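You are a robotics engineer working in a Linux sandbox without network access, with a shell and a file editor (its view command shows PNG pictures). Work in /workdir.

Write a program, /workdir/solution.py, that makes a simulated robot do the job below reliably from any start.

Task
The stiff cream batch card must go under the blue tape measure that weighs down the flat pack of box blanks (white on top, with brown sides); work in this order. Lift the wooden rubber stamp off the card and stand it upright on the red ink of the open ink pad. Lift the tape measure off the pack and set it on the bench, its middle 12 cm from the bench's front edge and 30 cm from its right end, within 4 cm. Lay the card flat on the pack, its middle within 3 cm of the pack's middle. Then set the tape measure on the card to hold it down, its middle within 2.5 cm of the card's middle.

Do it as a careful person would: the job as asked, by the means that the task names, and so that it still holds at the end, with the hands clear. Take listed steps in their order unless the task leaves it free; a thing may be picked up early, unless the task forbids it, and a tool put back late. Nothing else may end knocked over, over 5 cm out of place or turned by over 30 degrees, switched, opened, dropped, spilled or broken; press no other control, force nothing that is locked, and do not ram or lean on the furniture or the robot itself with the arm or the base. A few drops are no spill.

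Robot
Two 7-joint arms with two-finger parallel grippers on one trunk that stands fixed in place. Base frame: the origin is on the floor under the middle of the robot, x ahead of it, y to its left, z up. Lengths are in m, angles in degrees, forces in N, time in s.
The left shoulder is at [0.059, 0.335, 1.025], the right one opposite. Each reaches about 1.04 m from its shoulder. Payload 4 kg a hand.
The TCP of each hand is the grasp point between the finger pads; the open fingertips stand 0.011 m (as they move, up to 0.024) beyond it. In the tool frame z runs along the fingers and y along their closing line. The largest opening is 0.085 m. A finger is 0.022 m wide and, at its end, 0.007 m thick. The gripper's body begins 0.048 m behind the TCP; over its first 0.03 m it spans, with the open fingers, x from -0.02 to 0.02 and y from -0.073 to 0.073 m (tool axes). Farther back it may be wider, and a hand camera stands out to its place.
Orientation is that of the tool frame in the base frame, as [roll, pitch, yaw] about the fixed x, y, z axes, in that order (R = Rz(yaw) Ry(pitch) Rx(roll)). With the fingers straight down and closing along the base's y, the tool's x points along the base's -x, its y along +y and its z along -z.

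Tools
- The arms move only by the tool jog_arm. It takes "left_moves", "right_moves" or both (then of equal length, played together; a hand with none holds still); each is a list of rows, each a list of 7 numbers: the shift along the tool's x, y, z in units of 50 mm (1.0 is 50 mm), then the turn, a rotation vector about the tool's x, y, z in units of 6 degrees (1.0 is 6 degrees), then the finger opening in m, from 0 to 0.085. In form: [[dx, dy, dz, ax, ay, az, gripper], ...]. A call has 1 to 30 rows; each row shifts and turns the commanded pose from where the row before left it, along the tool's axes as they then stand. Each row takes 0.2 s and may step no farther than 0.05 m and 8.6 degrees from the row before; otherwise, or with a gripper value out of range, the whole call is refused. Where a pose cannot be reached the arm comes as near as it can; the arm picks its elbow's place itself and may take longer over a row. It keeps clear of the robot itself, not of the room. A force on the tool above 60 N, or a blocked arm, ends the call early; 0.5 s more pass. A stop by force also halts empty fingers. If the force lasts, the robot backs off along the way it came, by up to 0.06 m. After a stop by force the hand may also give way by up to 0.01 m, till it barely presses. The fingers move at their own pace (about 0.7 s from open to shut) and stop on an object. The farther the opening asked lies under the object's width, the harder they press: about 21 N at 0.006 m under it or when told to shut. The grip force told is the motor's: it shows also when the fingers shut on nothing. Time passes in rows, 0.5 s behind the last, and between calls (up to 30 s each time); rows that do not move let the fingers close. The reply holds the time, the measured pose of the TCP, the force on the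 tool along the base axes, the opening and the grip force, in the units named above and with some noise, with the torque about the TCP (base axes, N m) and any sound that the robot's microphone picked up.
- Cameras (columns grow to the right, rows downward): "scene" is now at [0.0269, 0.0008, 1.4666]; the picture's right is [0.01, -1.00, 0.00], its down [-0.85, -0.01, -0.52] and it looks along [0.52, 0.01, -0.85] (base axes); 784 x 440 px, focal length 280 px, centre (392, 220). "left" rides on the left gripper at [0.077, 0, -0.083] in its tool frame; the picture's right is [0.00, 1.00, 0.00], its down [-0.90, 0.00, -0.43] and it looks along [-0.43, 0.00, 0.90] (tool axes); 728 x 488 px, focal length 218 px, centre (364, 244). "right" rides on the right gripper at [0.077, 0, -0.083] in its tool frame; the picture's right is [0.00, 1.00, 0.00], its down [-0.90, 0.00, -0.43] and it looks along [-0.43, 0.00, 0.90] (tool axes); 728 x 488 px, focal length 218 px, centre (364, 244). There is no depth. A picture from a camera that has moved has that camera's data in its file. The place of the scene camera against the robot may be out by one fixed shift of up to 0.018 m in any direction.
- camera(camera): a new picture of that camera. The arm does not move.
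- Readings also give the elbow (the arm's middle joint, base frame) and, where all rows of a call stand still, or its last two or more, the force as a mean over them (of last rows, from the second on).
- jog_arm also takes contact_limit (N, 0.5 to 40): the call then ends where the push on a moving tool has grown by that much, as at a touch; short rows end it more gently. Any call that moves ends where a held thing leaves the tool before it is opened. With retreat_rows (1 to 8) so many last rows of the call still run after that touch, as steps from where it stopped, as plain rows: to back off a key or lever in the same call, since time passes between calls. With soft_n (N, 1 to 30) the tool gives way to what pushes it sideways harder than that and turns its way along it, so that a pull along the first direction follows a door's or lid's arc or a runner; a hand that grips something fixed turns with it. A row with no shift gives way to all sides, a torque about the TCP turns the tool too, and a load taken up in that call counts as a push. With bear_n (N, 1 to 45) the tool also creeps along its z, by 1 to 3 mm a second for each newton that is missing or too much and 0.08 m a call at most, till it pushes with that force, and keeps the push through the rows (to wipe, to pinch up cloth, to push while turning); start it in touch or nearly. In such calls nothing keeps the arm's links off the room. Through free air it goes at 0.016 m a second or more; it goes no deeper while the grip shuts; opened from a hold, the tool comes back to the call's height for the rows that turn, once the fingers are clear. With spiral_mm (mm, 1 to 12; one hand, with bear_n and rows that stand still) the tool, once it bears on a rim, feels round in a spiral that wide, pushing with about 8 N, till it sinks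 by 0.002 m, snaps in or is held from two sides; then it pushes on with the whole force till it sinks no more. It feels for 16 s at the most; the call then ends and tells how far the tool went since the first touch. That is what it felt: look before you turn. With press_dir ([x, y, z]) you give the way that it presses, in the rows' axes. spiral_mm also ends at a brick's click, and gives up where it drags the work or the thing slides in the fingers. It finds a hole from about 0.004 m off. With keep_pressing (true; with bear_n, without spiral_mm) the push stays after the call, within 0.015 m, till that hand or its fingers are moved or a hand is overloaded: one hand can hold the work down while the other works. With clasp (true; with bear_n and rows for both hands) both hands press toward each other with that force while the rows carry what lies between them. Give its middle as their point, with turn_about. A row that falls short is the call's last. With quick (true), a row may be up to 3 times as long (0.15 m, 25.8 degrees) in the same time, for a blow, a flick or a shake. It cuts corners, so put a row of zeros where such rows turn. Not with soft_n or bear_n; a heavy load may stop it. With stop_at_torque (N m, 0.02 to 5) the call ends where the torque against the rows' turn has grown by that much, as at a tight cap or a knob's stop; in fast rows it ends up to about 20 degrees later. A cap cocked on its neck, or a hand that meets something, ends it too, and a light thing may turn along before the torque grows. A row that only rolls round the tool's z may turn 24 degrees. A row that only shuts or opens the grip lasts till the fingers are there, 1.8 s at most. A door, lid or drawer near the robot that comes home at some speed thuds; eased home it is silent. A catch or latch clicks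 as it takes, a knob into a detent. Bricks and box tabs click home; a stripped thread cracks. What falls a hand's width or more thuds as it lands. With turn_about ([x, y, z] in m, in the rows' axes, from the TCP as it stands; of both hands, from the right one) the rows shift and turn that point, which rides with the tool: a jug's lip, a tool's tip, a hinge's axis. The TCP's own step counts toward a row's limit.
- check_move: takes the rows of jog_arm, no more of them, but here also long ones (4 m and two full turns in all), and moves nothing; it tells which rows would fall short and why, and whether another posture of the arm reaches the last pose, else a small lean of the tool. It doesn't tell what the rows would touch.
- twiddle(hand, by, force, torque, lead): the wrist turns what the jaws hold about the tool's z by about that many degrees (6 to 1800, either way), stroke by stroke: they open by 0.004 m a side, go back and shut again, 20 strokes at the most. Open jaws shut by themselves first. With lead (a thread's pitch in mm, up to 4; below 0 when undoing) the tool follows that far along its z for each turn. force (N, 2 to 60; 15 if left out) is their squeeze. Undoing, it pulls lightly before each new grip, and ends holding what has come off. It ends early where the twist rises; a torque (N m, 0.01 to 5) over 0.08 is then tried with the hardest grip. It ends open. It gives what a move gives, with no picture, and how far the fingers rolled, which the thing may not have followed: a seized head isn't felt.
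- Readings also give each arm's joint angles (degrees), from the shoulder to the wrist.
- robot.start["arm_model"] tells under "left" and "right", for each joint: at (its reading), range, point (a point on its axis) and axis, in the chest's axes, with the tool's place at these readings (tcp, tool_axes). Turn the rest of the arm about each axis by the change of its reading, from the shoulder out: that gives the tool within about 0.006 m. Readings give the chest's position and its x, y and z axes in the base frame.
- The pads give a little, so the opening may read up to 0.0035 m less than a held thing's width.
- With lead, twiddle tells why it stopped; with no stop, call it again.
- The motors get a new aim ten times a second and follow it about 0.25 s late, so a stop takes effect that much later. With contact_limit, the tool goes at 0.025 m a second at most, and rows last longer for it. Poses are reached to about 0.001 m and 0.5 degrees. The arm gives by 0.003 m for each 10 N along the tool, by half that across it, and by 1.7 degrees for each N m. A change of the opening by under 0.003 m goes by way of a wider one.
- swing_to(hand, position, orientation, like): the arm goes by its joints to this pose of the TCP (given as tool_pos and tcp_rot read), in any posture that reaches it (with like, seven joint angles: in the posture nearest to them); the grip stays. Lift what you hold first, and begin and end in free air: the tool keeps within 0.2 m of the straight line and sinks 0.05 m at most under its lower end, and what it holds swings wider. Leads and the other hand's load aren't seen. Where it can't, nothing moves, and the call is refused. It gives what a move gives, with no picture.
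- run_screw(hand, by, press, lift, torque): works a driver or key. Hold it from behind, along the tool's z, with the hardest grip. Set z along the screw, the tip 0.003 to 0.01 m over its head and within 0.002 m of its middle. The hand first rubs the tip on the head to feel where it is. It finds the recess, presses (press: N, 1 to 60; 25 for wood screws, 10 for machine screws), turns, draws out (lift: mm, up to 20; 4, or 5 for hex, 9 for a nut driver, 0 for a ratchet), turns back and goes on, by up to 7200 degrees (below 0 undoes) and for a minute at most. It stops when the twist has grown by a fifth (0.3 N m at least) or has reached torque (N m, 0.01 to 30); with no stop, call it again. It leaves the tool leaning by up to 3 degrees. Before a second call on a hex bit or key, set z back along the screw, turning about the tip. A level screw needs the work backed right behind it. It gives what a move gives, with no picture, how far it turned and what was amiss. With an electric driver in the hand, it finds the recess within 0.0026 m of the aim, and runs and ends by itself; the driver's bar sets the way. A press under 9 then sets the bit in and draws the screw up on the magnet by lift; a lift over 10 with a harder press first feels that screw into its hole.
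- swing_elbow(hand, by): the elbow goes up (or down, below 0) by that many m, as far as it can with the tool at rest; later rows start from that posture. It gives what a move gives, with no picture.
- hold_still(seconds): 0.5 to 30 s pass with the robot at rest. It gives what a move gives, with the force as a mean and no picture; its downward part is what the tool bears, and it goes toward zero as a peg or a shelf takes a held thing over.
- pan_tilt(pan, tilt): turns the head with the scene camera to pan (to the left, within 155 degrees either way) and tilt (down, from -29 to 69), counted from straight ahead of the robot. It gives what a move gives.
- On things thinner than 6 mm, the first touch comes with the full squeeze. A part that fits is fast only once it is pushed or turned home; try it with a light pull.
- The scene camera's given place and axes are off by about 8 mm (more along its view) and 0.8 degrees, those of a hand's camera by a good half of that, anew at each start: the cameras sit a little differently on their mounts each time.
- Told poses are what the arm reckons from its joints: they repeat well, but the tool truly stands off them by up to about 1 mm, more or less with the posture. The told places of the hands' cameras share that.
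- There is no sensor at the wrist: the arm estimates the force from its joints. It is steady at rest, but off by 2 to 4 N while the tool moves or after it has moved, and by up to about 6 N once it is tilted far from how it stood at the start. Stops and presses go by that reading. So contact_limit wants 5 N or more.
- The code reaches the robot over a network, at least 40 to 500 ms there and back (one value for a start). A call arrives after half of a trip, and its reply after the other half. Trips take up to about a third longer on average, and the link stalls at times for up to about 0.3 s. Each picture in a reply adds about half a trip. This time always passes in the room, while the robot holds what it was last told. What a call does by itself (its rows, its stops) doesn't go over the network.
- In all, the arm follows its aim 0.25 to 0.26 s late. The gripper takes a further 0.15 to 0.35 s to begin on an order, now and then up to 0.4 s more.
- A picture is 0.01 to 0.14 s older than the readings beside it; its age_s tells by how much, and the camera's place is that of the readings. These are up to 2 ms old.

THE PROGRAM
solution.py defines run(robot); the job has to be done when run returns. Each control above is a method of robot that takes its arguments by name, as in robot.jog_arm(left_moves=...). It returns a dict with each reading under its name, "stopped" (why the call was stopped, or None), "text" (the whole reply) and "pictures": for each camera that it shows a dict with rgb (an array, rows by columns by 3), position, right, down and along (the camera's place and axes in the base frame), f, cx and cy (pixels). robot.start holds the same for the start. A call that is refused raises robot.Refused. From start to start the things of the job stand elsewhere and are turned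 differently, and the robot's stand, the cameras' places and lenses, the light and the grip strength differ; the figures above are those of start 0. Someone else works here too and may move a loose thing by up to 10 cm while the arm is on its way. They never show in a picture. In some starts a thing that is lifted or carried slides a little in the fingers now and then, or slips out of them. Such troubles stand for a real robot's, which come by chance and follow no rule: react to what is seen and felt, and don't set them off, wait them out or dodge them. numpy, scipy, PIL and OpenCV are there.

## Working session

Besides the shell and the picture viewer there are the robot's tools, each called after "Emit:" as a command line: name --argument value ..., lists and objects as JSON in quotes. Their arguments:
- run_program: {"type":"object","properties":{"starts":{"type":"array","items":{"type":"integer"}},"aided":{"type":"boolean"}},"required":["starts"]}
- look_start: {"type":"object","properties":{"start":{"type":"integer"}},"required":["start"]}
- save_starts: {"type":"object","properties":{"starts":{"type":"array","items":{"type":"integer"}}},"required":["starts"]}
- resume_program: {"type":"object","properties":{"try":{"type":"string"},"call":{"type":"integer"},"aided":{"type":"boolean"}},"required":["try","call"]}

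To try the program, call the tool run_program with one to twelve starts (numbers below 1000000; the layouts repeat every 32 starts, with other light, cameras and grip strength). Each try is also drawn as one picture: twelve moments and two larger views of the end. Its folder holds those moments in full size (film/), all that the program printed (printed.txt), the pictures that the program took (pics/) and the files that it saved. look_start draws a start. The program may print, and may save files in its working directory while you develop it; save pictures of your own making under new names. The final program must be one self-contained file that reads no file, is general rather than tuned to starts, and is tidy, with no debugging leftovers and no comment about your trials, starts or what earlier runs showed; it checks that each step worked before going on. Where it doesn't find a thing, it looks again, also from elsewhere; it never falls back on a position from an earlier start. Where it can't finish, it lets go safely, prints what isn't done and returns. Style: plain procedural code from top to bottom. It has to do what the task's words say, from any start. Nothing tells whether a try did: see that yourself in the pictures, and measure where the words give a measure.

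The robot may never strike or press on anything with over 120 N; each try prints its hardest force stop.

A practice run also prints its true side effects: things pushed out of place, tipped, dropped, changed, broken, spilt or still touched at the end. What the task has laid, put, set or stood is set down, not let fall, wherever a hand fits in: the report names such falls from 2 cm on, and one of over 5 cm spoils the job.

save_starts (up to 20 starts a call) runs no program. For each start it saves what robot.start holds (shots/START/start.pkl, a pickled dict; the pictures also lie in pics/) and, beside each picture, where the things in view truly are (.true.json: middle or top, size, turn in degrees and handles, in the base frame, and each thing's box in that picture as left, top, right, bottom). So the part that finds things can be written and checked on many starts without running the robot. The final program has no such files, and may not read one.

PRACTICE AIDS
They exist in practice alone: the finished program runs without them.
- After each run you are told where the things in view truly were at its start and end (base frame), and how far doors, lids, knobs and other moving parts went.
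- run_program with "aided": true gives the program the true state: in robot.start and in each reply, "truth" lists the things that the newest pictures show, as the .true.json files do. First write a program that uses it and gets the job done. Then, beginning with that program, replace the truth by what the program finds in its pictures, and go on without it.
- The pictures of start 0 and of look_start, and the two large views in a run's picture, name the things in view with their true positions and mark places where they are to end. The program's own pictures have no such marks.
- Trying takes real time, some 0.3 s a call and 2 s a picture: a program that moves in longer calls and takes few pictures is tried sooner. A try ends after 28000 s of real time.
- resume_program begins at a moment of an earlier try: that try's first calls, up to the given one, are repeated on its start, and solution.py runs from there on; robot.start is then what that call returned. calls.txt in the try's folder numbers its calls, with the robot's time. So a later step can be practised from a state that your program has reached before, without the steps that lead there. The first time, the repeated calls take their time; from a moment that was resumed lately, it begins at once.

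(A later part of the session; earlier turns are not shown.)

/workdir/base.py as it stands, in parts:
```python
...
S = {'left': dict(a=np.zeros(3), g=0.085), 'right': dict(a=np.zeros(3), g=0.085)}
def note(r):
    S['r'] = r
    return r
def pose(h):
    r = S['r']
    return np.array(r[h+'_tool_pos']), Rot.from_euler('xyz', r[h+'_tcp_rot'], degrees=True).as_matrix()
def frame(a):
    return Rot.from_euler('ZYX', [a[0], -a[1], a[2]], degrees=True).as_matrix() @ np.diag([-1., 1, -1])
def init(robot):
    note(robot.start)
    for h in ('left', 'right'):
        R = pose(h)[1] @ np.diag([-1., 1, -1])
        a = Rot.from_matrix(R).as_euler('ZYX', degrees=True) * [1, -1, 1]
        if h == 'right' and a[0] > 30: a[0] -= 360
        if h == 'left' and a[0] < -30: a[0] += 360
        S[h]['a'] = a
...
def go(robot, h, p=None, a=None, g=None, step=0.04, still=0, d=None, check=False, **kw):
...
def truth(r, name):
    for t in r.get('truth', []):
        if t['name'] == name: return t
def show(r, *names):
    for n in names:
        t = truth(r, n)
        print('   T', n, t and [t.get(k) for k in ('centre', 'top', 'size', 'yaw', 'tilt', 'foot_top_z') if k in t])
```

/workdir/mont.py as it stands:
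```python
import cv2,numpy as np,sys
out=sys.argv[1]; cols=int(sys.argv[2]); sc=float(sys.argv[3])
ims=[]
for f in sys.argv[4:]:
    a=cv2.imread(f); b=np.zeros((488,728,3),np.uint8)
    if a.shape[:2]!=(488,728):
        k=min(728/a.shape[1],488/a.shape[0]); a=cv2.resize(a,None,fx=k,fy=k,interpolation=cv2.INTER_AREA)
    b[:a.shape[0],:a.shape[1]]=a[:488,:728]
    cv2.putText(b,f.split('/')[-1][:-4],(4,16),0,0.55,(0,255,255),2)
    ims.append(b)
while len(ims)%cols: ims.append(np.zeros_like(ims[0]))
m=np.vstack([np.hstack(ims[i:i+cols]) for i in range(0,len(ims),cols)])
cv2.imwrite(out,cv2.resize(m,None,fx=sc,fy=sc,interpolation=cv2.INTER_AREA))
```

Emit:
resume_program --try "runs/004_start1" --call 18 --aided true

```text
start 1: the program ran to its end; ended at 65 s after 29 calls; force stops 0; side effects: none; picture: runs/005_start1/film.png
truly, at the start (base frame, m): rubber stamp middle [0.54, -0.03, 0.82], turned -90.0 degrees; pad top [0.706, -0.119, 0.794], turned -85.0 degrees; tape measure middle [0.6, 0.21, 0.853], turned -90.0 degrees; checking bench top top [0.59, 0.3, 0.78], turned -90.0 degrees; batch card middle [0.54, -0.03, 0.78], turned -90.0 degrees; pack of box blanks middle [0.6, 0.25, 0.8], turned 0.0 degrees; sample box flap middle [0.767, 0.13, 0.876], turned to -0.0 degrees (shut 0.0, open 150.0); empty bulb box flap middle [0.813, 0.21, 0.901], turned to 125.0 degrees (shut 0.0, open 150.0); empty bulb box middle [0.77, 0.21, 0.828], turned -90.0 degrees; sample box middle [0.77, 0.13, 0.828], turned -90.0 degrees; empty bulb box flap middle [0.813, 0.29, 0.901], turned to 125.0 degrees (shut 0.0, open 150.0); empty bulb box middle [0.77, 0.29, 0.828], turned -90.0 degrees
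truly, at the end (base frame, m): rubber stamp middle [0.706, -0.119, 0.833], turned -84.0 degrees; tape measure middle [0.6, 0.21, 0.853], turned -90.0 degrees; checking bench top top [0.59, 0.3, 0.78], turned -90.0 degrees; batch card middle [0.515, -0.03, 0.78], turned -90.0 degrees; pack of box blanks middle [0.6, 0.25, 0.8], turned 0.0 degrees; ink pad middle [0.742, -0.116, 0.788], turned -85.0 degrees; sample box flap middle [0.767, 0.13, 0.876], turned to -0.0 degrees (shut 0.0, open 150.0); sample box middle [0.77, 0.13, 0.828], turned -90.0 degrees; empty bulb box middle [0.77, 0.21, 0.828], turned -90.0 degrees; marker pen middle [0.868, 0.0, 0.789], turned -107.0 degrees; empty bulb box flap middle [0.813, 0.21, 0.901], turned to 125.0 degrees (shut 0.0, open 150.0); empty bulb box middle [0.77, 0.29, 0.828], turned -90.0 degrees; empty bulb box flap middle [0.813, 0.29, 0.901], turned to 125.0 degrees (shut 0.0, open 150.0); light bulb middle [0.769, 0.477, 0.83], turned -70.0 degrees; light bulb middle [0.769, 0.539, 0.83], turned -90.0 degrees; sponge middle [0.78, -0.38, 0.796]
truly, parts that move: sample box flap turns from 0 (shut) to 150 (open) degrees: -0 at the start, -0 to -0 on the way, -0 at the end; empty bulb box flap turns from 0 (shut) to 150 (open) degrees: 125 at the start, 125 to 125 on the way, 125 at the end; empty bulb box flap turns from 0 (shut) to 150 (open) degrees: 125 at the start, 125 to 125 on the way, 125 at the end; empty bulb box flap turns from 0 (shut) to 150 (open) degrees: 125 at the start, 125 to 125 on the way, 125 at the end; print button slides from 0 (shut) to 4 (open) mm: -0 at the start, -0 to -0 on the way, -0 at the end
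 got
r t 39.6 [ 0.5403 -0.0291  0.8038] err [ 0.4  0.4 -0.4] 0.37 F [-3.0, -1.7, 11.4] w 0.0 28.0 q [  9  59 -48  77  45  64 118] None
r t 41.8 [ 0.5321 -0.0287  0.804 ] err [6.8 0.4 0.2] 0.75 F [6.8, 0.2, 13.1] w 0.0 27.5 q [  9  58 -48  80  45  62 116] None
r t 43.0 [ 0.5248 -0.0295  0.8043] err [-7.3 -0.8 -9.7] 0.83 F [-1.4, -0.7, -1.7] w 0.0 28.1 q [  9  58 -48  79  44  63 116] None
r t 44.1 [ 0.5556 -0.0307  0.9003] err [ 0.6 -0.7  0.3] 0.54 F [-0.1, 1.5, -0.4] w 0.0 29.8 q [  8  53 -51  68  40  76 124] None
   card [0.539, -0.029, 0.78] -90.0 0
== edge
r t 45.7 [ 0.5923 -0.0289  0.8145] err [ 0.3  0.1 -0.5] 0.3 F [-1.2, 2.0, -2.0] w 0.05 0.0 q [ 10  62 -47  65  43  70 125] None
r t 48.5 [ 0.5925 -0.0288  0.8007] err [ 0.5  0.2 15.7] 0.37 F [-0.9, -0.7, -0.5] w 0.05 0.1 q [ 10  63 -46  65  44  69 125] stopped in row 11 (right hand): the force on the tool changed by as much as was asked; the commanded pose now lies on the row's line, as far along as the tool got
r t 50.1 [ 0.5926 -0.0283  0.8005] err [ 0.1  0.5 -0.2] 0.17 F [-0.7, 0.0, 3.2] w 0.0505 0.8 q [ 10  63 -46  65  44  68 125] None
r t 52.2 [ 0.5808 -0.0288  0.8007] err [ 3.2 -0.5  0.2] 0.41 F [3.3, 1.0, 3.9] w 0.0505 0.4 q [ 10  62 -46  68  44  67 124] None
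r t 53.4 [ 0.5768 -0.0285  0.8061] err [-4.   0.3 -4.6] 0.3 F [0.0, 2.6, -0.6] w 0.05 0.1 q [ 10  61 -47  68  43  68 123] None
r t 54.5 [ 0.554  -0.0298  0.9004] err [ 0.  -0.8  0.4] 0.22 F [-0.8, 0.0, -0.1] w 0.05 0.0 q [  9  52 -50  68  39  75 124] None
   card [0.527, -0.029, 0.78] -90.0 0
== edge closed
r t 56.2 [ 0.5801 -0.0288  0.8145] err [ 0.1  0.2 -0.5] 0.1 F [0.4, 2.7, -0.7] w 0.0 27.4 q [ 10  60 -46  68  42  68 124] None
r t 58.5 [ 0.58   -0.0295  0.8037] err [-0.  -0.5 18.7] 0.1 F [1.0, 2.8, 1.2] w 0.0 27.6 q [ 10  61 -46  68  43  67 124] stopped in row 9 (right hand): the force on the tool changed by as much as was asked; the commanded pose now lies on the row's line, as far along as the tool got
r t 60.1 [ 0.5801 -0.0292  0.8037] err [0.1 0.3 0. ] 0.0 F [0.6, 2.8, 4.3] w 0.0 27.5 q [ 10  61 -45  68  43  67 124] None
r t 62.2 [ 0.5685 -0.0287  0.8038] err [3.4 0.5 0.1] 0.24 F [5.9, -0.8, 2.3] w 0.0 27.6 q [ 10  60 -45  71  43  65 122] None
r t 63.4 [ 0.5651 -0.0284  0.8102] err [-3.4  0.3 -3.6] 0.42 F [0.3, 0.1, -1.4] w 0.0 27.5 q [ 10  60 -46  71  42  66 122] None
r t 64.6 [ 0.5414 -0.0296  0.9001] err [-0.6 -0.6  0.1] 0.17 F [0.4, 1.6, -0.1] w 0.0 27.8 q [  9  51 -49  71  38  74 123] None
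   card [0.515, -0.03, 0.78] -90.0 0
```

```bash
cd /workdir; cat base.py > solution.py; cat >> solution.py <<'E'
def run(robot):
    init(robot)
    S['right']['g'] = 0.05
    def see(h, *n):
        r = robot.camera(camera=h); show(r, *n); return r
    r = see('right', 'batch card')
    c = np.array(truth(r, 'batch card')['centre']); edge = 0.45
    go(robot, 'right', [0.42, -0.45, 1.05], [-30, 0, 0])
    tape = np.array([0.6, 0.21, 0.86])
    a = np.array([90, -40, 0.]); z = frame(a)[:, 2]
    go(robot, 'left', tape - 0.1*z + [0,0,0.02], a, 0.07)
    see('left', 'tape measure')
    go(robot, 'left', tape - 0.06*z)
    go(robot, 'left', tape, step=0.02)
    go(robot, 'left', g=0, still=4)
    go(robot, 'left', d=[0,0,0.03], step=0.02)
    see('left', 'tape measure')
    a2 = [130, -40, 0]
    go(robot, 'left', [0.52, 0.0, 0.89], [115, -40, 0])
    go(robot, 'left', [0.57, -0.25, 0.85], a2)
    see('left', 'tape measure')
    go(robot, 'left', [0.57, -0.25, 0.828])
    go(robot, 'left', [0.57, -0.25, 0.81], step=0.002, contact_limit=5)
    go(robot, 'left', g=0.07, still=3)
    go(robot, 'left', d=-0.08*frame(a2)[:, 2])
    see('left', 'tape measure')
    go(robot, 'left', [0.55, 0.40, 1.05], [90, 0, 0])
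    go(robot, 'right', c + [0.06, 0, 0.12], [0,0,0], 0.07)
    go(robot, 'right', c + [0.06, 0, 0.03])
    go(robot, 'right', c + [0.06, 0, 0.0], step=0.002, contact_limit=5)
    go(robot, 'right', bear_n=4, still=3)
    p = pose('right')[0]; p[0] = edge + 0.011 + 0.038 + 0.011
    go(robot, 'right', p, step=0.006, bear_n=4)
    go(robot, 'right', d=[0.005, 0, 0.02], step=0.01)
    go(robot, 'right', [edge+0.04, c[1], 0.90])
    r = see('right', 'batch card')
    c = np.array(truth(r, 'batch card')['centre'])
    a = np.array([-25, 0, 90.]); z = frame(a)[:, 2]
    tcp = np.array([edge - 0.025, c[1] - 0.0635 - 0.004, 0.7805])
    go(robot, 'right', tcp - 0.06*z + [0, 0, 0.12], a, 0.04, check=True)
    go(robot, 'right', tcp - 0.06*z + [0, 0, 0.12], a, 0.04)
    go(robot, 'right', tcp - 0.06*z)
    see('right'); see('scene')
    go(robot, 'right', tcp, step=0.01)
    see('right')
    go(robot, 'right', g=0, still=4)
    see('right', 'batch card')
    go(robot, 'right', d=[0,0,0.12], step=0.02)
    see('right'); see('scene', 'batch card'); see('left', 'batch card')
E
```

```text
(no output)
```

Emit:
resume_program --try "runs/004_start1" --call 18 --aided true

```text
start 1: the program ran to its end; ended at 76 s after 39 calls; force stops 0; side effects: none; picture: runs/006_start1/film.png
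truly, at the start (base frame, m): rubber stamp middle [0.54, -0.03, 0.82], turned -90.0 degrees; pad top [0.706, -0.119, 0.794], turned -85.0 degrees; tape measure middle [0.6, 0.21, 0.853], turned -90.0 degrees; checking bench top top [0.59, 0.3, 0.78], turned -90.0 degrees; batch card middle [0.54, -0.03, 0.78], turned -90.0 degrees; pack of box blanks middle [0.6, 0.25, 0.8], turned 0.0 degrees; sample box flap middle [0.767, 0.13, 0.876], turned to -0.0 degrees (shut 0.0, open 150.0); empty bulb box flap middle [0.813, 0.21, 0.901], turned to 125.0 degrees (shut 0.0, open 150.0); empty bulb box middle [0.77, 0.21, 0.828], turned -90.0 degrees; sample box middle [0.77, 0.13, 0.828], turned -90.0 degrees; empty bulb box flap middle [0.813, 0.29, 0.901], turned to 125.0 degrees (shut 0.0, open 150.0); empty bulb box middle [0.77, 0.29, 0.828], turned -90.0 degrees
truly, at the end (base frame, m): rubber stamp middle [0.706, -0.119, 0.833], turned -84.0 degrees; pad top [0.706, -0.119, 0.794], turned -85.0 degrees; tape measure middle [0.57, -0.25, 0.813], turned -50.0 degrees; checking bench top top [0.59, 0.3, 0.78], turned -90.0 degrees; batch card middle [0.463, -0.032, 0.78], turned -90.0 degrees; pack of box blanks middle [0.6, 0.25, 0.8], turned 0.0 degrees; light bulb middle [0.769, 0.477, 0.83], turned -70.0 degrees; empty bulb box flap middle [0.813, 0.29, 0.901], turned to 125.0 degrees (shut 0.0, open 150.0); light bulb middle [0.769, 0.539, 0.83], turned -90.0 degrees; empty bulb box middle [0.77, 0.29, 0.828], turned -90.0 degrees; ink pad middle [0.742, -0.116, 0.788], turned -85.0 degrees; empty bulb box flap middle [0.813, 0.21, 0.901], turned to 125.0 degrees (shut 0.0, open 150.0); light bulb middle [0.769, 0.601, 0.83], turned -110.0 degrees; empty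 bulb box middle [0.77, 0.21, 0.828], turned -90.0 degrees; sample box flap middle [0.767, 0.13, 0.876], turned to -0.0 degrees (shut 0.0, open 150.0); bulb tray middle [0.8, 0.57, 0.795], turned -90.0 degrees
truly, parts that move: sample box flap turns from 0 (shut) to 150 (open) degrees: -0 at the start, -0 to -0 on the way, -0 at the end; empty bulb box flap turns from 0 (shut) to 150 (open) degrees: 125 at the start, 125 to 125 on the way, 125 at the end; empty bulb box flap turns from 0 (shut) to 150 (open) degrees: 125 at the start, 125 to 125 on the way, 125 at the end; empty bulb box flap turns from 0 (shut) to 150 (open) degrees: 125 at the start, 125 to 125 on the way, 125 at the end
54   9  79 -46  10  43] None
l t 45.6 [ 0.5371 -0.2097  0.8818] err [-0.0459  0.8077 -0.4836] 0.41 F [1.6, 0.2, 1.1] w 0.0705 0.1 q [ 54  44  10  89 -44  11  43] None
   T tape measure [[0.57, -0.25, 0.813], [0.072, 0.032, 0.067], -50.0, 1, [0.78, 0.847]]
l t 49.5 [0.5493 0.3988 1.0524] err [-0.7 -1.2  2.4] 0.2 F [0.5, -1.3, -1.7] w 0.0705 0.1 q [  2  26  18  72  -8  83 104] None
r t 53.4 [ 0.6002 -0.0307  0.9009] err [ 0.2 -0.7  0.9] 0.25 F [-0.2, 2.2, -1.6] w 0.0707 0.0 q [ 10  58 -51  57  42  81 129] None
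r t 55.3 [ 0.5994 -0.0298  0.8098] err [-0.6  0.2 -0.2] 0.42 F [-0.3, 0.5, -0.4] w 0.0707 0.1 q [  9  64 -50  63  46  72 126] None
r t 58.1 [ 0.5996 -0.0289  0.7976] err [-0.4  1.1 17.6] 0.22 F [0.0, 2.5, 3.4] w 0.0645 7.0 q [  9  64 -49  64  46  70 124] stopped in row 11 (right hand): the force on the tool changed by as much as was asked; the commanded pose now lies on the row's line, as far along as the tool got
r t 59.4 [ 0.5999 -0.0294  0.7959] err [ 0.3 -0.5 -1.7] 0.36 F [0.9, 2.8, 3.6] w 0.0699 0.7 q [  9  64 -49  64  47  70 124] None
r t 63.0 [ 0.5136 -0.0297  0.796 ] err [ 3.6 -0.3  0.1] 0.28 F [5.7, 2.1, 5.8] w 0.0699 1.1 q [  8  57 -49  83  47  61 113] None
r t 64.1 [ 0.5147 -0.0298  0.8128] err [-3.9 -0.1 -3.2] 0.32 F [0.2, 2.1, -1.3] w 0.0699 0.1 q [  8  56 -50  82  45  63 114] None
r t 65.5 [ 0.4899 -0.0308  0.9003] err [-0.1 -0.8  0.3] 0.22 F [-1.0, 1.5, -0.7] w 0.0697 0.0 q [  6  48 -54  82  39  70 116] None
   T batch card [[0.463, -0.032, 0.78], [0.127, 0.076, 0.001], -90.0, 0, [0.78, 0.781]]
check every row is in reach
r t 68.8 [ 0.4    -0.1538  0.9004] err [ 0.3571  0.0785 -0.1   ] 0.22 F [-0.9, 0.2, -2.6] w 0.0397 0.0 q [-76 106 -64 140  69  -5 141] None
r t 70.5 [ 0.3994 -0.153   0.782 ] err [-0.2429  0.8785  1.5   ] 1.04 F [1.7, 3.4, -0.4] w 0.0397 0.0 q [-88 126 -57 127  52  15 175] None
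r t 71.4 [ 0.3993 -0.153   0.7821] err [-25.7 -53.5   1.6] 1.06 F [2.2, 4.0, -0.1] w 0.0397 0.0 q [-88 126 -57 127  52  15 175] None
r t 73.2 [ 0.3989 -0.1529  0.7841] err [-0.4  0.1  2. ] 0.85 F [0.9, 2.4, -1.5] w 0.0 30.7 q [-88 126 -57 128  53  14 175] None
   T batch card [[0.463, -0.032, 0.78], [0.127, 0.076, 0.001], -90.0, 0, [0.78, 0.781]]
r t 75.3 [ 0.3978 -0.155   0.903 ] err [-1.1 -2.1 -1.1] 0.82 F [-0.3, 2.1, -1.5] w 0.0 30.0 q [-78 109 -66 140  60  -1 150] None
   T batch card [[0.463, -0.032, 0.78], [0.127, 0.076, 0.001], -90.0, 0, [0.78, 0.781]]
   T batch card [[0.463, -0.032, 0.78], [0.127, 0.076, 0.001], -90.0, 0, [0.78, 0.781]]
```

```bash
cd /workdir; R=$(ls -d runs/* | tail -1); cut -c1-170 $R/printed.txt; ls $R/pics | grep png | tr '\n' ' '
```

```text
   T batch card [[0.54, -0.03, 0.78], [0.127, 0.076, 0.001], -90.0, 0, [0.78, 0.781]]
r t 27.0 [ 0.421  -0.4505  1.0515] err [ 1.  -0.5  1.5] 0.33 F [-0.3, 1.3, -2.6] w 0.0497 0.1 q [-67  22 -68  92  21  79 147] None
l t 30.3 [0.6001 0.2745 0.9563] err [ 0.1     0.2212 -0.3044] 0.16 F [-0.5, 0.2, 0.7] w 0.0705 0.1 q [-34  47 -37  75 -14  69 101] None
   T tape measure [[0.6, 0.21, 0.853], [0.072, 0.032, 0.067], -90.0, 1, [0.82, 0.887]]
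l t 31.4 [0.6004 0.2484 0.9059] err [ 0.4    -0.1673 -0.0627] 0.4 F [0.6, 0.7, -0.4] w 0.0705 0.1 q [-32  51 -37  79 -14  61 103] None
l t 32.5 [0.5994 0.21   0.86  ] err [-0.6  0.   0. ] 0.31 F [1.4, -0.2, 0.7] w 0.0705 0.0 q [-28  54 -36  83 -14  53 103] None
l t 34.1 [0.5995 0.2099 0.8605] err [ 0.1 -0.1  0.5] 0.42 F [0.5, 0.5, 1.0] w 0.0321 37.6 q [-28  54 -37  84 -14  52 103] None
l t 35.0 [0.6001 0.2102 0.8897] err [ 0.6  0.3 -0.8] 0.2 F [-0.2, -1.9, -2.3] w 0.0321 37.8 q [-28  51 -37  82 -14  56 101] None
   T tape measure [[0.6, 0.21, 0.883], [0.072, 0.032, 0.067], -90.0, 0, [0.849, 0.916]]
l t 37.6 [0.5216 0.0007 0.8904] err [1.6 0.7 0.4] 0.44 F [0.1, 0.3, -1.9] w 0.0321 37.7 q [ -5  38 -38 112 -32   7  75] None
l t 39.7 [ 0.5686 -0.2512  0.8488] err [-1.4 -1.2 -1.2] 0.41 F [2.1, 0.6, -2.1] w 0.0321 38.1 q [ 56  52  14  78 -46  14  41] None
   T tape measure [[0.568, -0.251, 0.842], [0.072, 0.032, 0.067], -50.0, 0, [0.808, 0.876]]
l t 41.3 [ 0.569  -0.2509  0.8286] err [-1.  -0.9  0.6] 0.22 F [0.8, 1.1, -0.6] w 0.0321 37.4 q [ 54  54  12  78 -46  12  42] None
l t 43.3 [ 0.5701 -0.2499  0.8208] err [ 0.1  0.1 10.8] 0.25 F [0.2, -1.1, 0.5] w 0.0321 37.4 q [ 53  54   9  79 -46  10  43] stopped in row 7 (left hand): the force on t
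l t 44.7 [ 0.5702 -0.2499  0.821 ] err [0.1 0.  0.2] 0.26 F [0.4, -1.0, 2.4] w 0.0705 0.0 q [ 53  54   9  79 -46  10  43] None
l t 45.6 [ 0.5371 -0.2097  0.8818] err [-0.0459  0.8077 -0.4836] 0.41 F [1.6, 0.2, 1.1] w 0.0705 0.1 q [ 54  44  10  89 -44  11  43] None
   T tape measure [[0.57, -0.25, 0.813], [0.072, 0.032, 0.067], -50.0, 1, [0.78, 0.847]]
l t 49.5 [0.5493 0.3988 1.0524] err [-0.7 -1.2  2.4] 0.2 F [0.5, -1.3, -1.7] w 0.0705 0.1 q [  2  26  18  72  -8  83 104] None
r t 53.4 [ 0.6002 -0.0307  0.9009] err [ 0.2 -0.7  0.9] 0.25 F [-0.2, 2.2, -1.6] w 0.0707 0.0 q [ 10  58 -51  57  42  81 129] None
r t 55.3 [ 0.5994 -0.0298  0.8098] err [-0.6  0.2 -0.2] 0.42 F [-0.3, 0.5, -0.4] w 0.0707 0.1 q [  9  64 -50  63  46  72 126] None
r t 58.1 [ 0.5996 -0.0289  0.7976] err [-0.4  1.1 17.6] 0.22 F [0.0, 2.5, 3.4] w 0.0645 7.0 q [  9  64 -49  64  46  70 124] stopped in row 11 (right hand): the force on t
r t 59.4 [ 0.5999 -0.0294  0.7959] err [ 0.3 -0.5 -1.7] 0.36 F [0.9, 2.8, 3.6] w 0.0699 0.7 q [  9  64 -49  64  47  70 124] None
r t 63.0 [ 0.5136 -0.0297  0.796 ] err [ 3.6 -0.3  0.1] 0.28 F [5.7, 2.1, 5.8] w 0.0699 1.1 q [  8  57 -49  83  47  61 113] None
r t 64.1 [ 0.5147 -0.0298  0.8128] err [-3.9 -0.1 -3.2] 0.32 F [0.2, 2.1, -1.3] w 0.0699 0.1 q [  8  56 -50  82  45  63 114] None
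r t 65.5 [ 0.4899 -0.0308  0.9003] err [-0.1 -0.8  0.3] 0.22 F [-1.0, 1.5, -0.7] w 0.0697 0.0 q [  6  48 -54  82  39  70 116] None
   T batch card [[0.463, -0.032, 0.78], [0.127, 0.076, 0.001], -90.0, 0, [0.78, 0.781]]
check every row is in reach
r t 68.8 [ 0.4    -0.1538  0.9004] err [ 0.3571  0.0785 -0.1   ] 0.22 F [-0.9, 0.2, -2.6] w 0.0397 0.0 q [-76 106 -64 140  69  -5 141] None
r t 70.5 [ 0.3994 -0.153   0.782 ] err [-0.2429  0.8785  1.5   ] 1.04 F [1.7, 3.4, -0.4] w 0.0397 0.0 q [-88 126 -57 127  52  15 175] None
r t 71.4 [ 0.3993 -0.153   0.7821] err [-25.7 -53.5   1.6] 1.06 F [2.2, 4.0, -0.1] w 0.0397 0.0 q [-88 126 -57 127  52  15 175] None
r t 73.2 [ 0.3989 -0.1529  0.7841] err [-0.4  0.1  2. ] 0.85 F [0.9, 2.4, -1.5] w 0.0 30.7 q [-88 126 -57 128  53  14 175] None
   T batch card [[0.463, -0.032, 0.78], [0.127, 0.076, 0.001], -90.0, 0, [0.78, 0.781]]
r t 75.3 [ 0.3978 -0.155   0.903 ] err [-1.1 -2.1 -1.1] 0.82 F [-0.3, 2.1, -1.5] w 0.0 30.0 q [-78 109 -66 140  60  -1 150] None
   T batch card [[0.463, -0.032, 0.78], [0.127, 0.076, 0.001], -90.0, 0, [0.78, 0.781]]
   T batch card [[0.463, -0.032, 0.78], [0.127, 0.076, 0.001], -90.0, 0, [0.78, 0.781]]
024_right.png 029_left.png 034_left.png 038_left.png 044_left.png 056_right.png 061_right.png 062_scene.png 064_right.png 066_right.png 068_right.png 069_scene.png 070_left.png 
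```

```bash
cd /workdir; R=runs/006_start1; ls $R/film | tr '\n' ' '; python3 mont.py view/m.png 2 0.9 $R/pics/062_scene.png $R/pics/061_right.png $R/pics/056_right.png $(ls $R/film/*.png | sed -n 11p)
```

```text
00_19s.png 01_24s.png 02_30s.png 03_38s.png 04_43s.png 05_49s.png 06_55s.png 07_63s.png 08_69s.png 09_71s.png 10_75s.png 11_76s.png 
```

View /workdir/view/m.png

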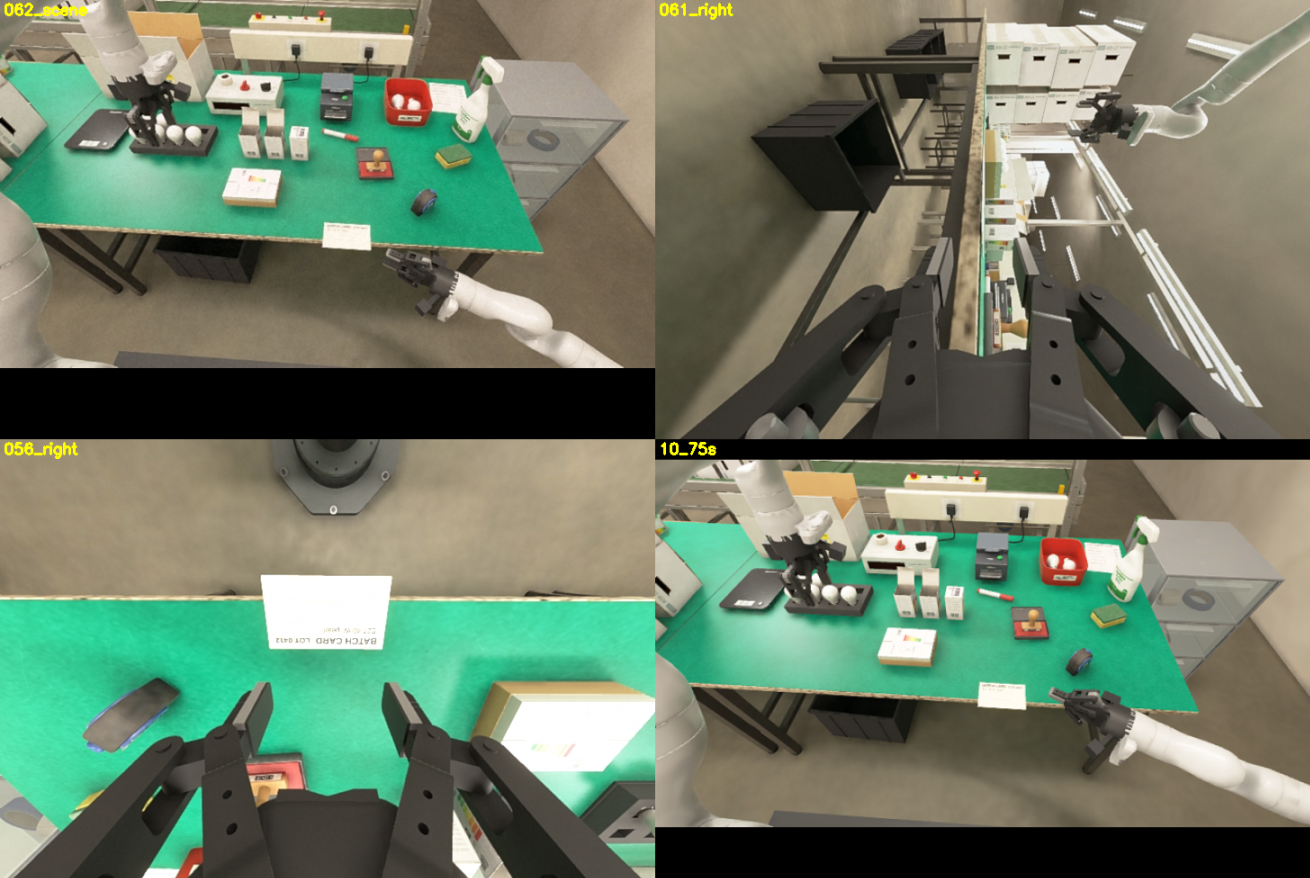

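```bash
cd /workdir; cat > kin.py <<'E'
import numpy as np, pickle
from scipy.spatial.transform import Rotation as Rot
np.set_printoptions(precision=3, suppress=True, linewidth=200)
d=pickle.load(open('shots/1/start.pkl','rb')); M=d['arm_model']; CH=np.array(d['chest position'])
def frame(a):
    return Rot.from_euler('ZYX', [a[0], -a[1], a[2]], degrees=True).as_matrix() @ np.diag([-1., 1, -1])
def rod(a,t):
    K=np.array([[0,-a[2],a[1]],[a[2],0,-a[0]],[-a[1],a[0],0]]); return np.eye(3)+np.sin(t)*K+(1-np.cos(t))*K@K
def fk(h,q):
    m=M[h]; R=np.eye(3); t=CH.copy(); P=[];A=[]
    for i in range(7):
        p=np.array(m['point'][i]); a=np.array(m['axis'][i]); a/=np.linalg.norm(a)
        P.append(R@p+t); A.append(R@a)
        Ri=rod(a,np.radians(q[i]-m['at'][i])); t=t+R@(p-Ri@p); R=R@Ri
    return R@m['tcp']+t, R@np.array(m['tool_axes']).T, np.array(P), np.array(A)
def ik(h,p,R,q,it=60):
    lim=np.array(M[h]['range']); q=np.array(q,float)
    for k in range(it):
        t,Q,P,A=fk(h,q)
        e=np.r_[p-t,0.3*Rot.from_matrix(R@Q.T).as_rotvec()]
        if np.linalg.norm(e)<5e-4: return q
        J=np.vstack([np.cross(A,t-P).T,0.3*A.T])
        dq=np.degrees(J.T@np.linalg.solve(J@J.T+1e-3*np.eye(6),e))
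        q=np.clip(q+dq/max(1,abs(dq).max()/25),lim[:,0],lim[:,1])
def plate(P,t):
    pts=np.vstack([np.linspace(P[3],P[5],8),np.linspace(P[5],P[6],4),np.linspace(P[1],P[3],8)[3:]])
    dd=np.maximum(np.maximum([-0.3,-0.375,0.85]-pts,pts-[0.22,0.375,0.9]),0)
    return np.linalg.norm(dd,axis=1).min()-0.046
def fam(h,p,R,n=150,seed=0):
    rng=np.random.default_rng(seed); lim=np.array(M[h]['range']); out=[]
    for i in range(n):
        q=ik(h,p,R,rng.uniform(lim[:,0],lim[:,1])*0.9)
        if q is None: continue
        t,Q,P,A=fk(h,q)
        out.append((min((q-lim[:,0]).min(),(lim[:,1]-q).min()),plate(P,t),q,P[3]))
    return out
if __name__=='__main__':
  for edge,y in [(0.45,-0.08),(0.55,0.02)]:
    for az in (65,50):
        R=frame([az-90,0,90]); p=np.array([edge-0.025,y-0.067,0.78])
        o=[x for x in fam('right',p,R) if x[1]>0.0 and x[2][1]>0]
        print(edge,y,az,len(o))
        o.sort(key=lambda x:-x[3][2])
        for x in o[::max(1,len(o)//7)]: print('   m %.0f plate %.3f'%x[:2],np.round(x[2]),x[3])
E
python3 kin.py
```

```text
0.45 -0.08 65 44
   m 20 plate 0.068 [-24.  87.  -2. 125. -91.  89. -58.] [ 0.44  -0.509  1.046]
   m 20 plate 0.069 [-33.  88. -10. 125.  91. -78. 122.] [ 0.411 -0.562  1.039]
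   m 0 plate 0.068 [ -4.  90.  19. 126. -98. 117. -60.] [ 0.48  -0.362  1.026]
   m 0 plate 0.069 [  -4.   90.   19.  125.   82. -117.  120.] [ 0.48  -0.362  1.026]
   m 20 plate 0.068 [-41.  90. -18. 125. -86.  67. -58.] [ 0.376 -0.608  1.024]
   m 7 plate 0.069 [ -77.  119.  -54.  124.  -16.   11. -120.] [ 0.133 -0.694  0.826]
   m 0 plate 0.068 [ -79.  121.  -56.  124. -175.  -10.   40.] [ 0.121 -0.688  0.812]
   m 3 plate 0.064 [ -80.  123.  -57.  124. -158.  -11.   24.] [ 0.111 -0.682  0.8  ]
0.45 -0.08 50 25
   m 10 plate 0.014 [ -19.   96.   -1.  135. -104.  105.  -41.] [ 0.453 -0.474  0.979]
   m 1 plate 0.014 [ -11.   96.    5.  135.   74. -116.  136.] [ 0.469 -0.418  0.977]
   m 0 plate 0.014 [ -10.   96.    6.  135. -106.  117.  -44.] [ 0.47  -0.41   0.976]
   m 0 plate 0.014 [ -10.   96.    6.  135.   74. -117.  136.] [ 0.47  -0.409  0.976]
   m 11 plate 0.017 [-30.  98.  -9. 134.  78. -91. 142.] [ 0.417 -0.545  0.97 ]
   m 11 plate 0.018 [-35.  99. -13. 134.  78. -85. 144.] [ 0.398 -0.573  0.963]
   m 11 plate 0.021 [ -44.  101.  -20.  134. -102.   73.  -33.] [ 0.354 -0.62   0.944]
   m 11 plate 0.024 [ -68.  115.  -37.  134. -106.   38.  -23.] [ 0.196 -0.689  0.852]
   m 0 plate 0.024 [ -83.  126.  -45.  133. -122.   17.   -2.] [ 0.097 -0.671  0.781]
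0.55 0.02 65 27
   m 20 plate 0.105 [   1.   82.    0.  113. -115.   97.  -76.] [ 0.477 -0.331  1.084]
   m 16 plate 0.105 [   4.   82.    4.  113. -117.  101.  -78.] [ 0.476 -0.309  1.083]
   m 9 plate 0.102 [  10.   83.   12.  114. -121.  108.  -83.] [ 0.471 -0.259  1.077]
   m 32 plate 0.098 [-13.  84. -16. 113.  72. -80. 110.] [ 0.466 -0.43   1.068]
   m 0 plate 0.095 [  18.   85.   21.  114. -128.  117.  -89.] [ 0.46  -0.205  1.062]
   m 0 plate 0.095 [  18.   85.   21.  114.   52. -117.   91.] [ 0.46  -0.205  1.062]
   m 0 plate 0.095 [  18.   85.   21.  114.   52. -117.   91.] [ 0.46  -0.205  1.062]
   m 32 plate 0.092 [ -19.   87.  -23.  113. -105.   71.  -67.] [ 0.455 -0.473  1.052]
   m 22 plate 0.066 [-41. 104. -50. 112. -95.  35. -58.] [ 0.365 -0.603  0.928]
0.55 0.02 50 26
   m 4 plate 0.081 [  12.   86.    2.  123. -137.  113.  -73.] [ 0.472 -0.25   1.057]
   m 0 plate 0.081 [  16.   86.    7.  123. -141.  117.  -78.] [ 0.465 -0.218  1.055]
   m 0 plate 0.081 [  16.   86.    7.  123.   39. -117.  102.] [ 0.465 -0.218  1.055]
   m 14 plate 0.081 [   2.   86.   -8.  123. -131.  103.  -63.] [ 0.48  -0.324  1.051]
   m 15 plate 0.081 [   0.   87.   -9.  123. -130.  102.  -62.] [ 0.48  -0.332  1.05 ]
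   m 22 plate 0.081 [  -7.   89.  -17.  122. -127.   95.  -56.] [ 0.477 -0.384  1.037]
   m 23 plate 0.075 [-15.  92. -25. 122.  56. -85. 131.] [ 0.466 -0.442  1.014]
   m 23 plate 0.056 [-28. 101. -39. 122.  59. -67. 143.] [ 0.422 -0.531  0.95 ]
   m 0 plate 0.029 [-48. 124. -61. 121.  48. -34. 175.] [ 0.288 -0.596  0.791]
```

```bash
cd /workdir; sed -n 24,34p runs/006_start1/calls.txt | tr '\n' ';'; grep -n "65.5" runs/006_start1/calls.txt; cat >> base.py <<'E'
def swing(robot, h, p, a, like):
    e = Rot.from_matrix(frame(a)).as_euler('xyz', degrees=True)
    r = note(robot.swing_to(hand=h, position=[float(v) for v in p], orientation=[float(v) for v in e], like=like))
    S[h]['a'] = np.array(a, float)
    print('swing', r['time_s'], pose(h)[0], np.round(r[h+'_joint angles']), r['stopped'])
    return r
E
cat base.py > solution.py; cat >> solution.py <<'E'
def run(robot):
    init(robot)
    S['right']['g'] = 0.07; S['left']['g'] = 0.07
    def see(h, *n):
        r = robot.camera(camera=h); show(r, *n); return r
    r = see('right', 'batch card')
    c = np.array(truth(r, 'batch card')['centre']); edge = 0.45
    a = np.array([-25, 0, 90.]); z = frame(a)[:, 2]
    tcp = np.array([edge - 0.025, c[1] - 0.0635 - 0.004, 0.7805])
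    go(robot, 'right', [0.45, -0.2, 1.0], g=0.04)
    swing(robot, 'right', tcp - 0.05*z + [0, 0, 0.17], a, [-20, 70, 0, 125, -95, 90, -60])
    go(robot, 'right', tcp - 0.05*z)
    see('right'); see('scene')
    go(robot, 'right', tcp, step=0.01)
    see('right')
    go(robot, 'right', g=0, still=4)
    see('right', 'batch card')
    go(robot, 'right', d=[0,0,0.10], step=0.02)
    see('right'); see('scene', 'batch card'); see('left', 'batch card')
    off = tcp - c
    goal = np.array([0.6, 0.25 - 0.04, 0.82]) + off
    go(robot, 'right', goal + [0,0,0.06], [-25, 0, 90])
    see('scene', 'batch card'); see('left', 'batch card')
    go(robot, 'right', goal + [0,0,0.032], [-25, 0, 78], step=0.01)
    see('right', 'batch card')
    go(robot, 'right', g=0.02, still=1)
    see('right', 'batch card')
    go(robot, 'right', g=0.05, still=1)
    see('right', 'batch card')
    go(robot, 'right', g=0.08, still=1)
    see('right', 'batch card'); see('scene')
    go(robot, 'right', d=-0.06*z)
    see('right', 'batch card')
    go(robot, 'right', d=[0,0,0.1])
    see('left', 'batch card', 'pack of box blanks')
E
```

```text
24 32.5 s jog_arm;25 34.1 s jog_arm;26 35.0 s jog_arm;27 35.1 s camera;28 37.6 s jog_arm;29 39.7 s jog_arm;30 39.8 s camera;31 41.3 s jog_arm;32 43.3 s jog_arm;33 44.7 s jog_arm;34 45.6 s jog_arm;43:43 65.5 s jog_arm
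44:44 65.5 s camera
```

Emit:
resume_program --try "runs/006_start1" --call 43 --aided true

```text
start 1: the program ran to its end; ended at 95 s after 30 calls; force stops 0; side effects: none; picture: runs/007_start1/film.png
truly, at the start (base frame, m): rubber stamp middle [0.54, -0.03, 0.82], turned -90.0 degrees; pad top [0.706, -0.119, 0.794], turned -85.0 degrees; tape measure middle [0.6, 0.21, 0.853], turned -90.0 degrees; checking bench top top [0.59, 0.3, 0.78], turned -90.0 degrees; batch card middle [0.54, -0.03, 0.78], turned -90.0 degrees; pack of box blanks middle [0.6, 0.25, 0.8], turned 0.0 degrees; sample box flap middle [0.767, 0.13, 0.876], turned to -0.0 degrees (shut 0.0, open 150.0); empty bulb box flap middle [0.813, 0.21, 0.901], turned to 125.0 degrees (shut 0.0, open 150.0); empty bulb box middle [0.77, 0.21, 0.828], turned -90.0 degrees; sample box middle [0.77, 0.13, 0.828], turned -90.0 degrees; empty bulb box flap middle [0.813, 0.29, 0.901], turned to 125.0 degrees (shut 0.0, open 150.0); empty bulb box middle [0.77, 0.29, 0.828], turned -90.0 degrees
truly, at the end (base frame, m): rubber stamp middle [0.706, -0.119, 0.833], turned -84.0 degrees; pad top [0.706, -0.119, 0.794], turned -85.0 degrees; checking bench top top [0.59, 0.3, 0.78], turned -90.0 degrees; batch card middle [0.597, 0.207, 0.82], turned -90.0 degrees; pack of box blanks middle [0.6, 0.25, 0.8], turned 0.0 degrees; sample box flap middle [0.767, 0.13, 0.876], turned to -0.0 degrees (shut 0.0, open 150.0); sample box middle [0.77, 0.13, 0.828], turned -90.0 degrees; empty bulb box middle [0.77, 0.21, 0.828], turned -90.0 degrees; empty bulb box flap middle [0.813, 0.21, 0.901], turned to 125.0 degrees (shut 0.0, open 150.0); light bulb middle [0.769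, 0.477, 0.83], turned -70.0 degrees; empty bulb box flap middle [0.813, 0.29, 0.901], turned to 125.0 degrees (shut 0.0, open 150.0); ink pad middle [0.742, -0.116, 0.788], turned -85.0 degrees; empty bulb box middle [0.77, 0.29, 0.828], turned -90.0 degrees; light bulb middle [0.769, 0.539, 0.83], turned -90.0 degrees; light bulb middle [0.769, 0.601, 0.83], turned -110.0 degrees; marker pen middle [0.868, 0.0, 0.789], turned -107.0 degrees
truly, parts that move: sample box flap turns from 0 (shut) to 150 (open) degrees: -0 at the start, -0 to -0 on the way, -0 at the end; empty bulb box flap turns from 0 (shut) to 150 (open) degrees: 125 at the start, 125 to 125 on the way, 125 at the end; empty bulb box flap turns from 0 (shut) to 150 (open) degrees: 125 at the start, 125 to 125 on the way, 125 at the end; empty bulb box flap turns from 0 (shut) to 150 (open) degrees: 125 at the start, 125 to 125 on the way, 125 at the end
43  0.7805] err [-0.1691  0.5154  0.    ] 0.36 F [-2.3, 2.7, -1.6] w 0.0397 0.1 q [-37  91 -12 127 -87  74 -54] None
r t 81.3 [ 0.4244 -0.0995  0.7808] err [-0.6  0.   0.3] 0.32 F [-0.7, 2.4, -2.5] w 0.0397 0.0 q [-31  91 -18 127 -96  72 -52] None
r t 83.0 [ 0.4253 -0.1001  0.7806] err [ 0.9 -0.6 -0.2] 0.4 F [-1.1, 2.1, -1.3] w 0.0008 29.8 q [-31  91 -18 127 -96  72 -52] None
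   T batch card [[0.463, -0.032, 0.78], [0.127, 0.076, 0.001], -90.0, 0, [0.78, 0.781]]
r t 84.6 [ 0.4247 -0.0999  0.8808] err [-0.6  0.2  0.2] 0.36 F [-1.2, 2.6, -1.8] w 0.0003 29.9 q [ -32   78  -22  138 -101   71  -54] None
   T batch card [[0.463, -0.03, 0.881], [0.127, 0.076, 0.001], -90.0, 0, [0.88, 0.882]]
   T batch card [[0.463, -0.03, 0.881], [0.127, 0.076, 0.001], -90.0, 0, [0.88, 0.882]]
r t 86.8 [0.5625 0.1421 0.8817] err [ 0.5 -0.4  1.2] 0.24 F [-2.2, 2.6, -0.4] w 0.0003 29.4 q [   0   77  -40  107 -132   59  -65] None
   T batch card [[0.6, 0.212, 0.882], [0.127, 0.076, 0.001], -90.0, 0, [0.881, 0.882]]
   T batch card [[0.6, 0.212, 0.882], [0.127, 0.076, 0.001], -90.0, 0, [0.881, 0.882]]
r t 88.1 [0.5621 0.1424 0.852 ] err [ 0.1 -0.1 -0.5] 0.4 F [-1.2, 1.8, -1.5] w 0.0003 29.5 q [   2   71  -38  108 -142   49  -66] None
   T batch card [[0.6, 0.211, 0.836], [0.127, 0.076, 0.001], -90.0, 12, [0.82, 0.851]]
r t 89.7 [0.5621 0.1424 0.8521] err [0.  0.  0.1] 0.1 F [0.7, 2.9, -0.5] w 0.02 0.0 q [   2   71  -38  108 -141   48  -66] None
   T batch card [[0.599, 0.21, 0.831], [0.127, 0.076, 0.001], -90.0, 9, [0.82, 0.842]]
r t 90.7 [0.5621 0.1423 0.852 ] err [ 0.  -0.1 -0.1] 0.1 F [1.2, 2.7, -0.6] w 0.05 0.1 q [   2   71  -38  108 -141   48  -66] None
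   T batch card [[0.598, 0.208, 0.823], [0.127, 0.076, 0.001], -90.0, 4, [0.82, 0.827]]
r t 92.2 [0.5621 0.1424 0.8521] err [0.  0.1 0.1] 0.1 F [1.2, 3.2, -0.9] w 0.0799 0.1 q [   2   71  -38  108 -141   48  -66] None
   T batch card [[0.597, 0.207, 0.82], [0.127, 0.076, 0.001], -90.0, 0, [0.82, 0.821]]
r t 93.5 [0.5368 0.0883 0.8523] err [0.0571 0.2785 0.2   ] 0.32 F [-0.1, 1.6, 0.0] w 0.0799 0.0 q [  -4   70  -37  117 -138   53  -63] None
   T batch card [[0.597, 0.207, 0.82], [0.127, 0.076, 0.001], -90.0, 0, [0.82, 0.821]]
r t 94.8 [0.5362 0.0878 0.9516] err [-0.6 -0.5 -0.7] 0.24 F [0.3, 3.3, -2.3] w 0.0799 0.0 q [  -7   56  -43  119 -141   45  -71] None
   T batch card [[0.597, 0.207, 0.82], [0.127, 0.076, 0.001], -90.0, 0, [0.82, 0.821]]
   T pack of box blanks [[0.6, 0.25, 0.8], [0.111, 0.151, 0.04], 0.0, 0, [0.78, 0.82]]
```

```bash
cd /workdir; R=$(ls -d runs/* | tail -1); cut -c1-170 $R/printed.txt | head -22; ls $R/pics | grep png | tr '\n' ' '
```

```text
   T batch card [[0.463, -0.032, 0.78], [0.127, 0.076, 0.001], -90.0, 0, [0.78, 0.781]]
r t 67.4 [ 0.4497 -0.1988  1.0008] err [-0.3  1.2  0.8] 0.1 F [0.0, 0.8, -1.6] w 0.0397 0.1 q [-25  31 -68  94  29  75 133] None
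swing 78.1 [ 0.4038 -0.1455  0.9502] [-38.  62. -18. 144. -92.  74. -65.] None
r t 79.6 [ 0.4037 -0.1443  0.7805] err [-0.1691  0.5154  0.    ] 0.36 F [-2.3, 2.7, -1.6] w 0.0397 0.1 q [-37  91 -12 127 -87  74 -54] None
r t 81.3 [ 0.4244 -0.0995  0.7808] err [-0.6  0.   0.3] 0.32 F [-0.7, 2.4, -2.5] w 0.0397 0.0 q [-31  91 -18 127 -96  72 -52] None
r t 83.0 [ 0.4253 -0.1001  0.7806] err [ 0.9 -0.6 -0.2] 0.4 F [-1.1, 2.1, -1.3] w 0.0008 29.8 q [-31  91 -18 127 -96  72 -52] None
   T batch card [[0.463, -0.032, 0.78], [0.127, 0.076, 0.001], -90.0, 0, [0.78, 0.781]]
r t 84.6 [ 0.4247 -0.0999  0.8808] err [-0.6  0.2  0.2] 0.36 F [-1.2, 2.6, -1.8] w 0.0003 29.9 q [ -32   78  -22  138 -101   71  -54] None
   T batch card [[0.463, -0.03, 0.881], [0.127, 0.076, 0.001], -90.0, 0, [0.88, 0.882]]
   T batch card [[0.463, -0.03, 0.881], [0.127, 0.076, 0.001], -90.0, 0, [0.88, 0.882]]
r t 86.8 [0.5625 0.1421 0.8817] err [ 0.5 -0.4  1.2] 0.24 F [-2.2, 2.6, -0.4] w 0.0003 29.4 q [   0   77  -40  107 -132   59  -65] None
   T batch card [[0.6, 0.212, 0.882], [0.127, 0.076, 0.001], -90.0, 0, [0.881, 0.882]]
   T batch card [[0.6, 0.212, 0.882], [0.127, 0.076, 0.001], -90.0, 0, [0.881, 0.882]]
r t 88.1 [0.5621 0.1424 0.852 ] err [ 0.1 -0.1 -0.5] 0.4 F [-1.2, 1.8, -1.5] w 0.0003 29.5 q [   2   71  -38  108 -142   49  -66] None
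   T batch card [[0.6, 0.211, 0.836], [0.127, 0.076, 0.001], -90.0, 12, [0.82, 0.851]]
r t 89.7 [0.5621 0.1424 0.8521] err [0.  0.  0.1] 0.1 F [0.7, 2.9, -0.5] w 0.02 0.0 q [   2   71  -38  108 -141   48  -66] None
   T batch card [[0.599, 0.21, 0.831], [0.127, 0.076, 0.001], -90.0, 9, [0.82, 0.842]]
r t 90.7 [0.5621 0.1423 0.852 ] err [ 0.  -0.1 -0.1] 0.1 F [1.2, 2.7, -0.6] w 0.05 0.1 q [   2   71  -38  108 -141   48  -66] None
   T batch card [[0.598, 0.208, 0.823], [0.127, 0.076, 0.001], -90.0, 4, [0.82, 0.827]]
r t 92.2 [0.5621 0.1424 0.8521] err [0.  0.1 0.1] 0.1 F [1.2, 3.2, -0.9] w 0.0799 0.1 q [   2   71  -38  108 -141   48  -66] None
   T batch card [[0.597, 0.207, 0.82], [0.127, 0.076, 0.001], -90.0, 0, [0.82, 0.821]]
r t 93.5 [0.5368 0.0883 0.8523] err [0.0571 0.2785 0.2   ] 0.32 F [-0.1, 1.6, 0.0] w 0.0799 0.0 q [  -4   70  -37  117 -138   53  -63] None
057_right.png 062_right.png 063_scene.png 065_right.png 067_right.png 069_right.png 070_scene.png 071_left.png 073_scene.png 074_left.png 076_right.png 078_right.png 080_right.png 083_right.png 084_scene.png 086_right.png 088_left.png 
```

```bash
cd /workdir; P=runs/007_start1/pics; python3 mont.py view/m.png 3 0.7 $P/062_right.png $P/067_right.png $P/069_right.png $P/070_scene.png $P/071_left.png $P/076_right.png $P/083_right.png $P/084_scene.png $P/088_left.png
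```

```text
(no output)
```

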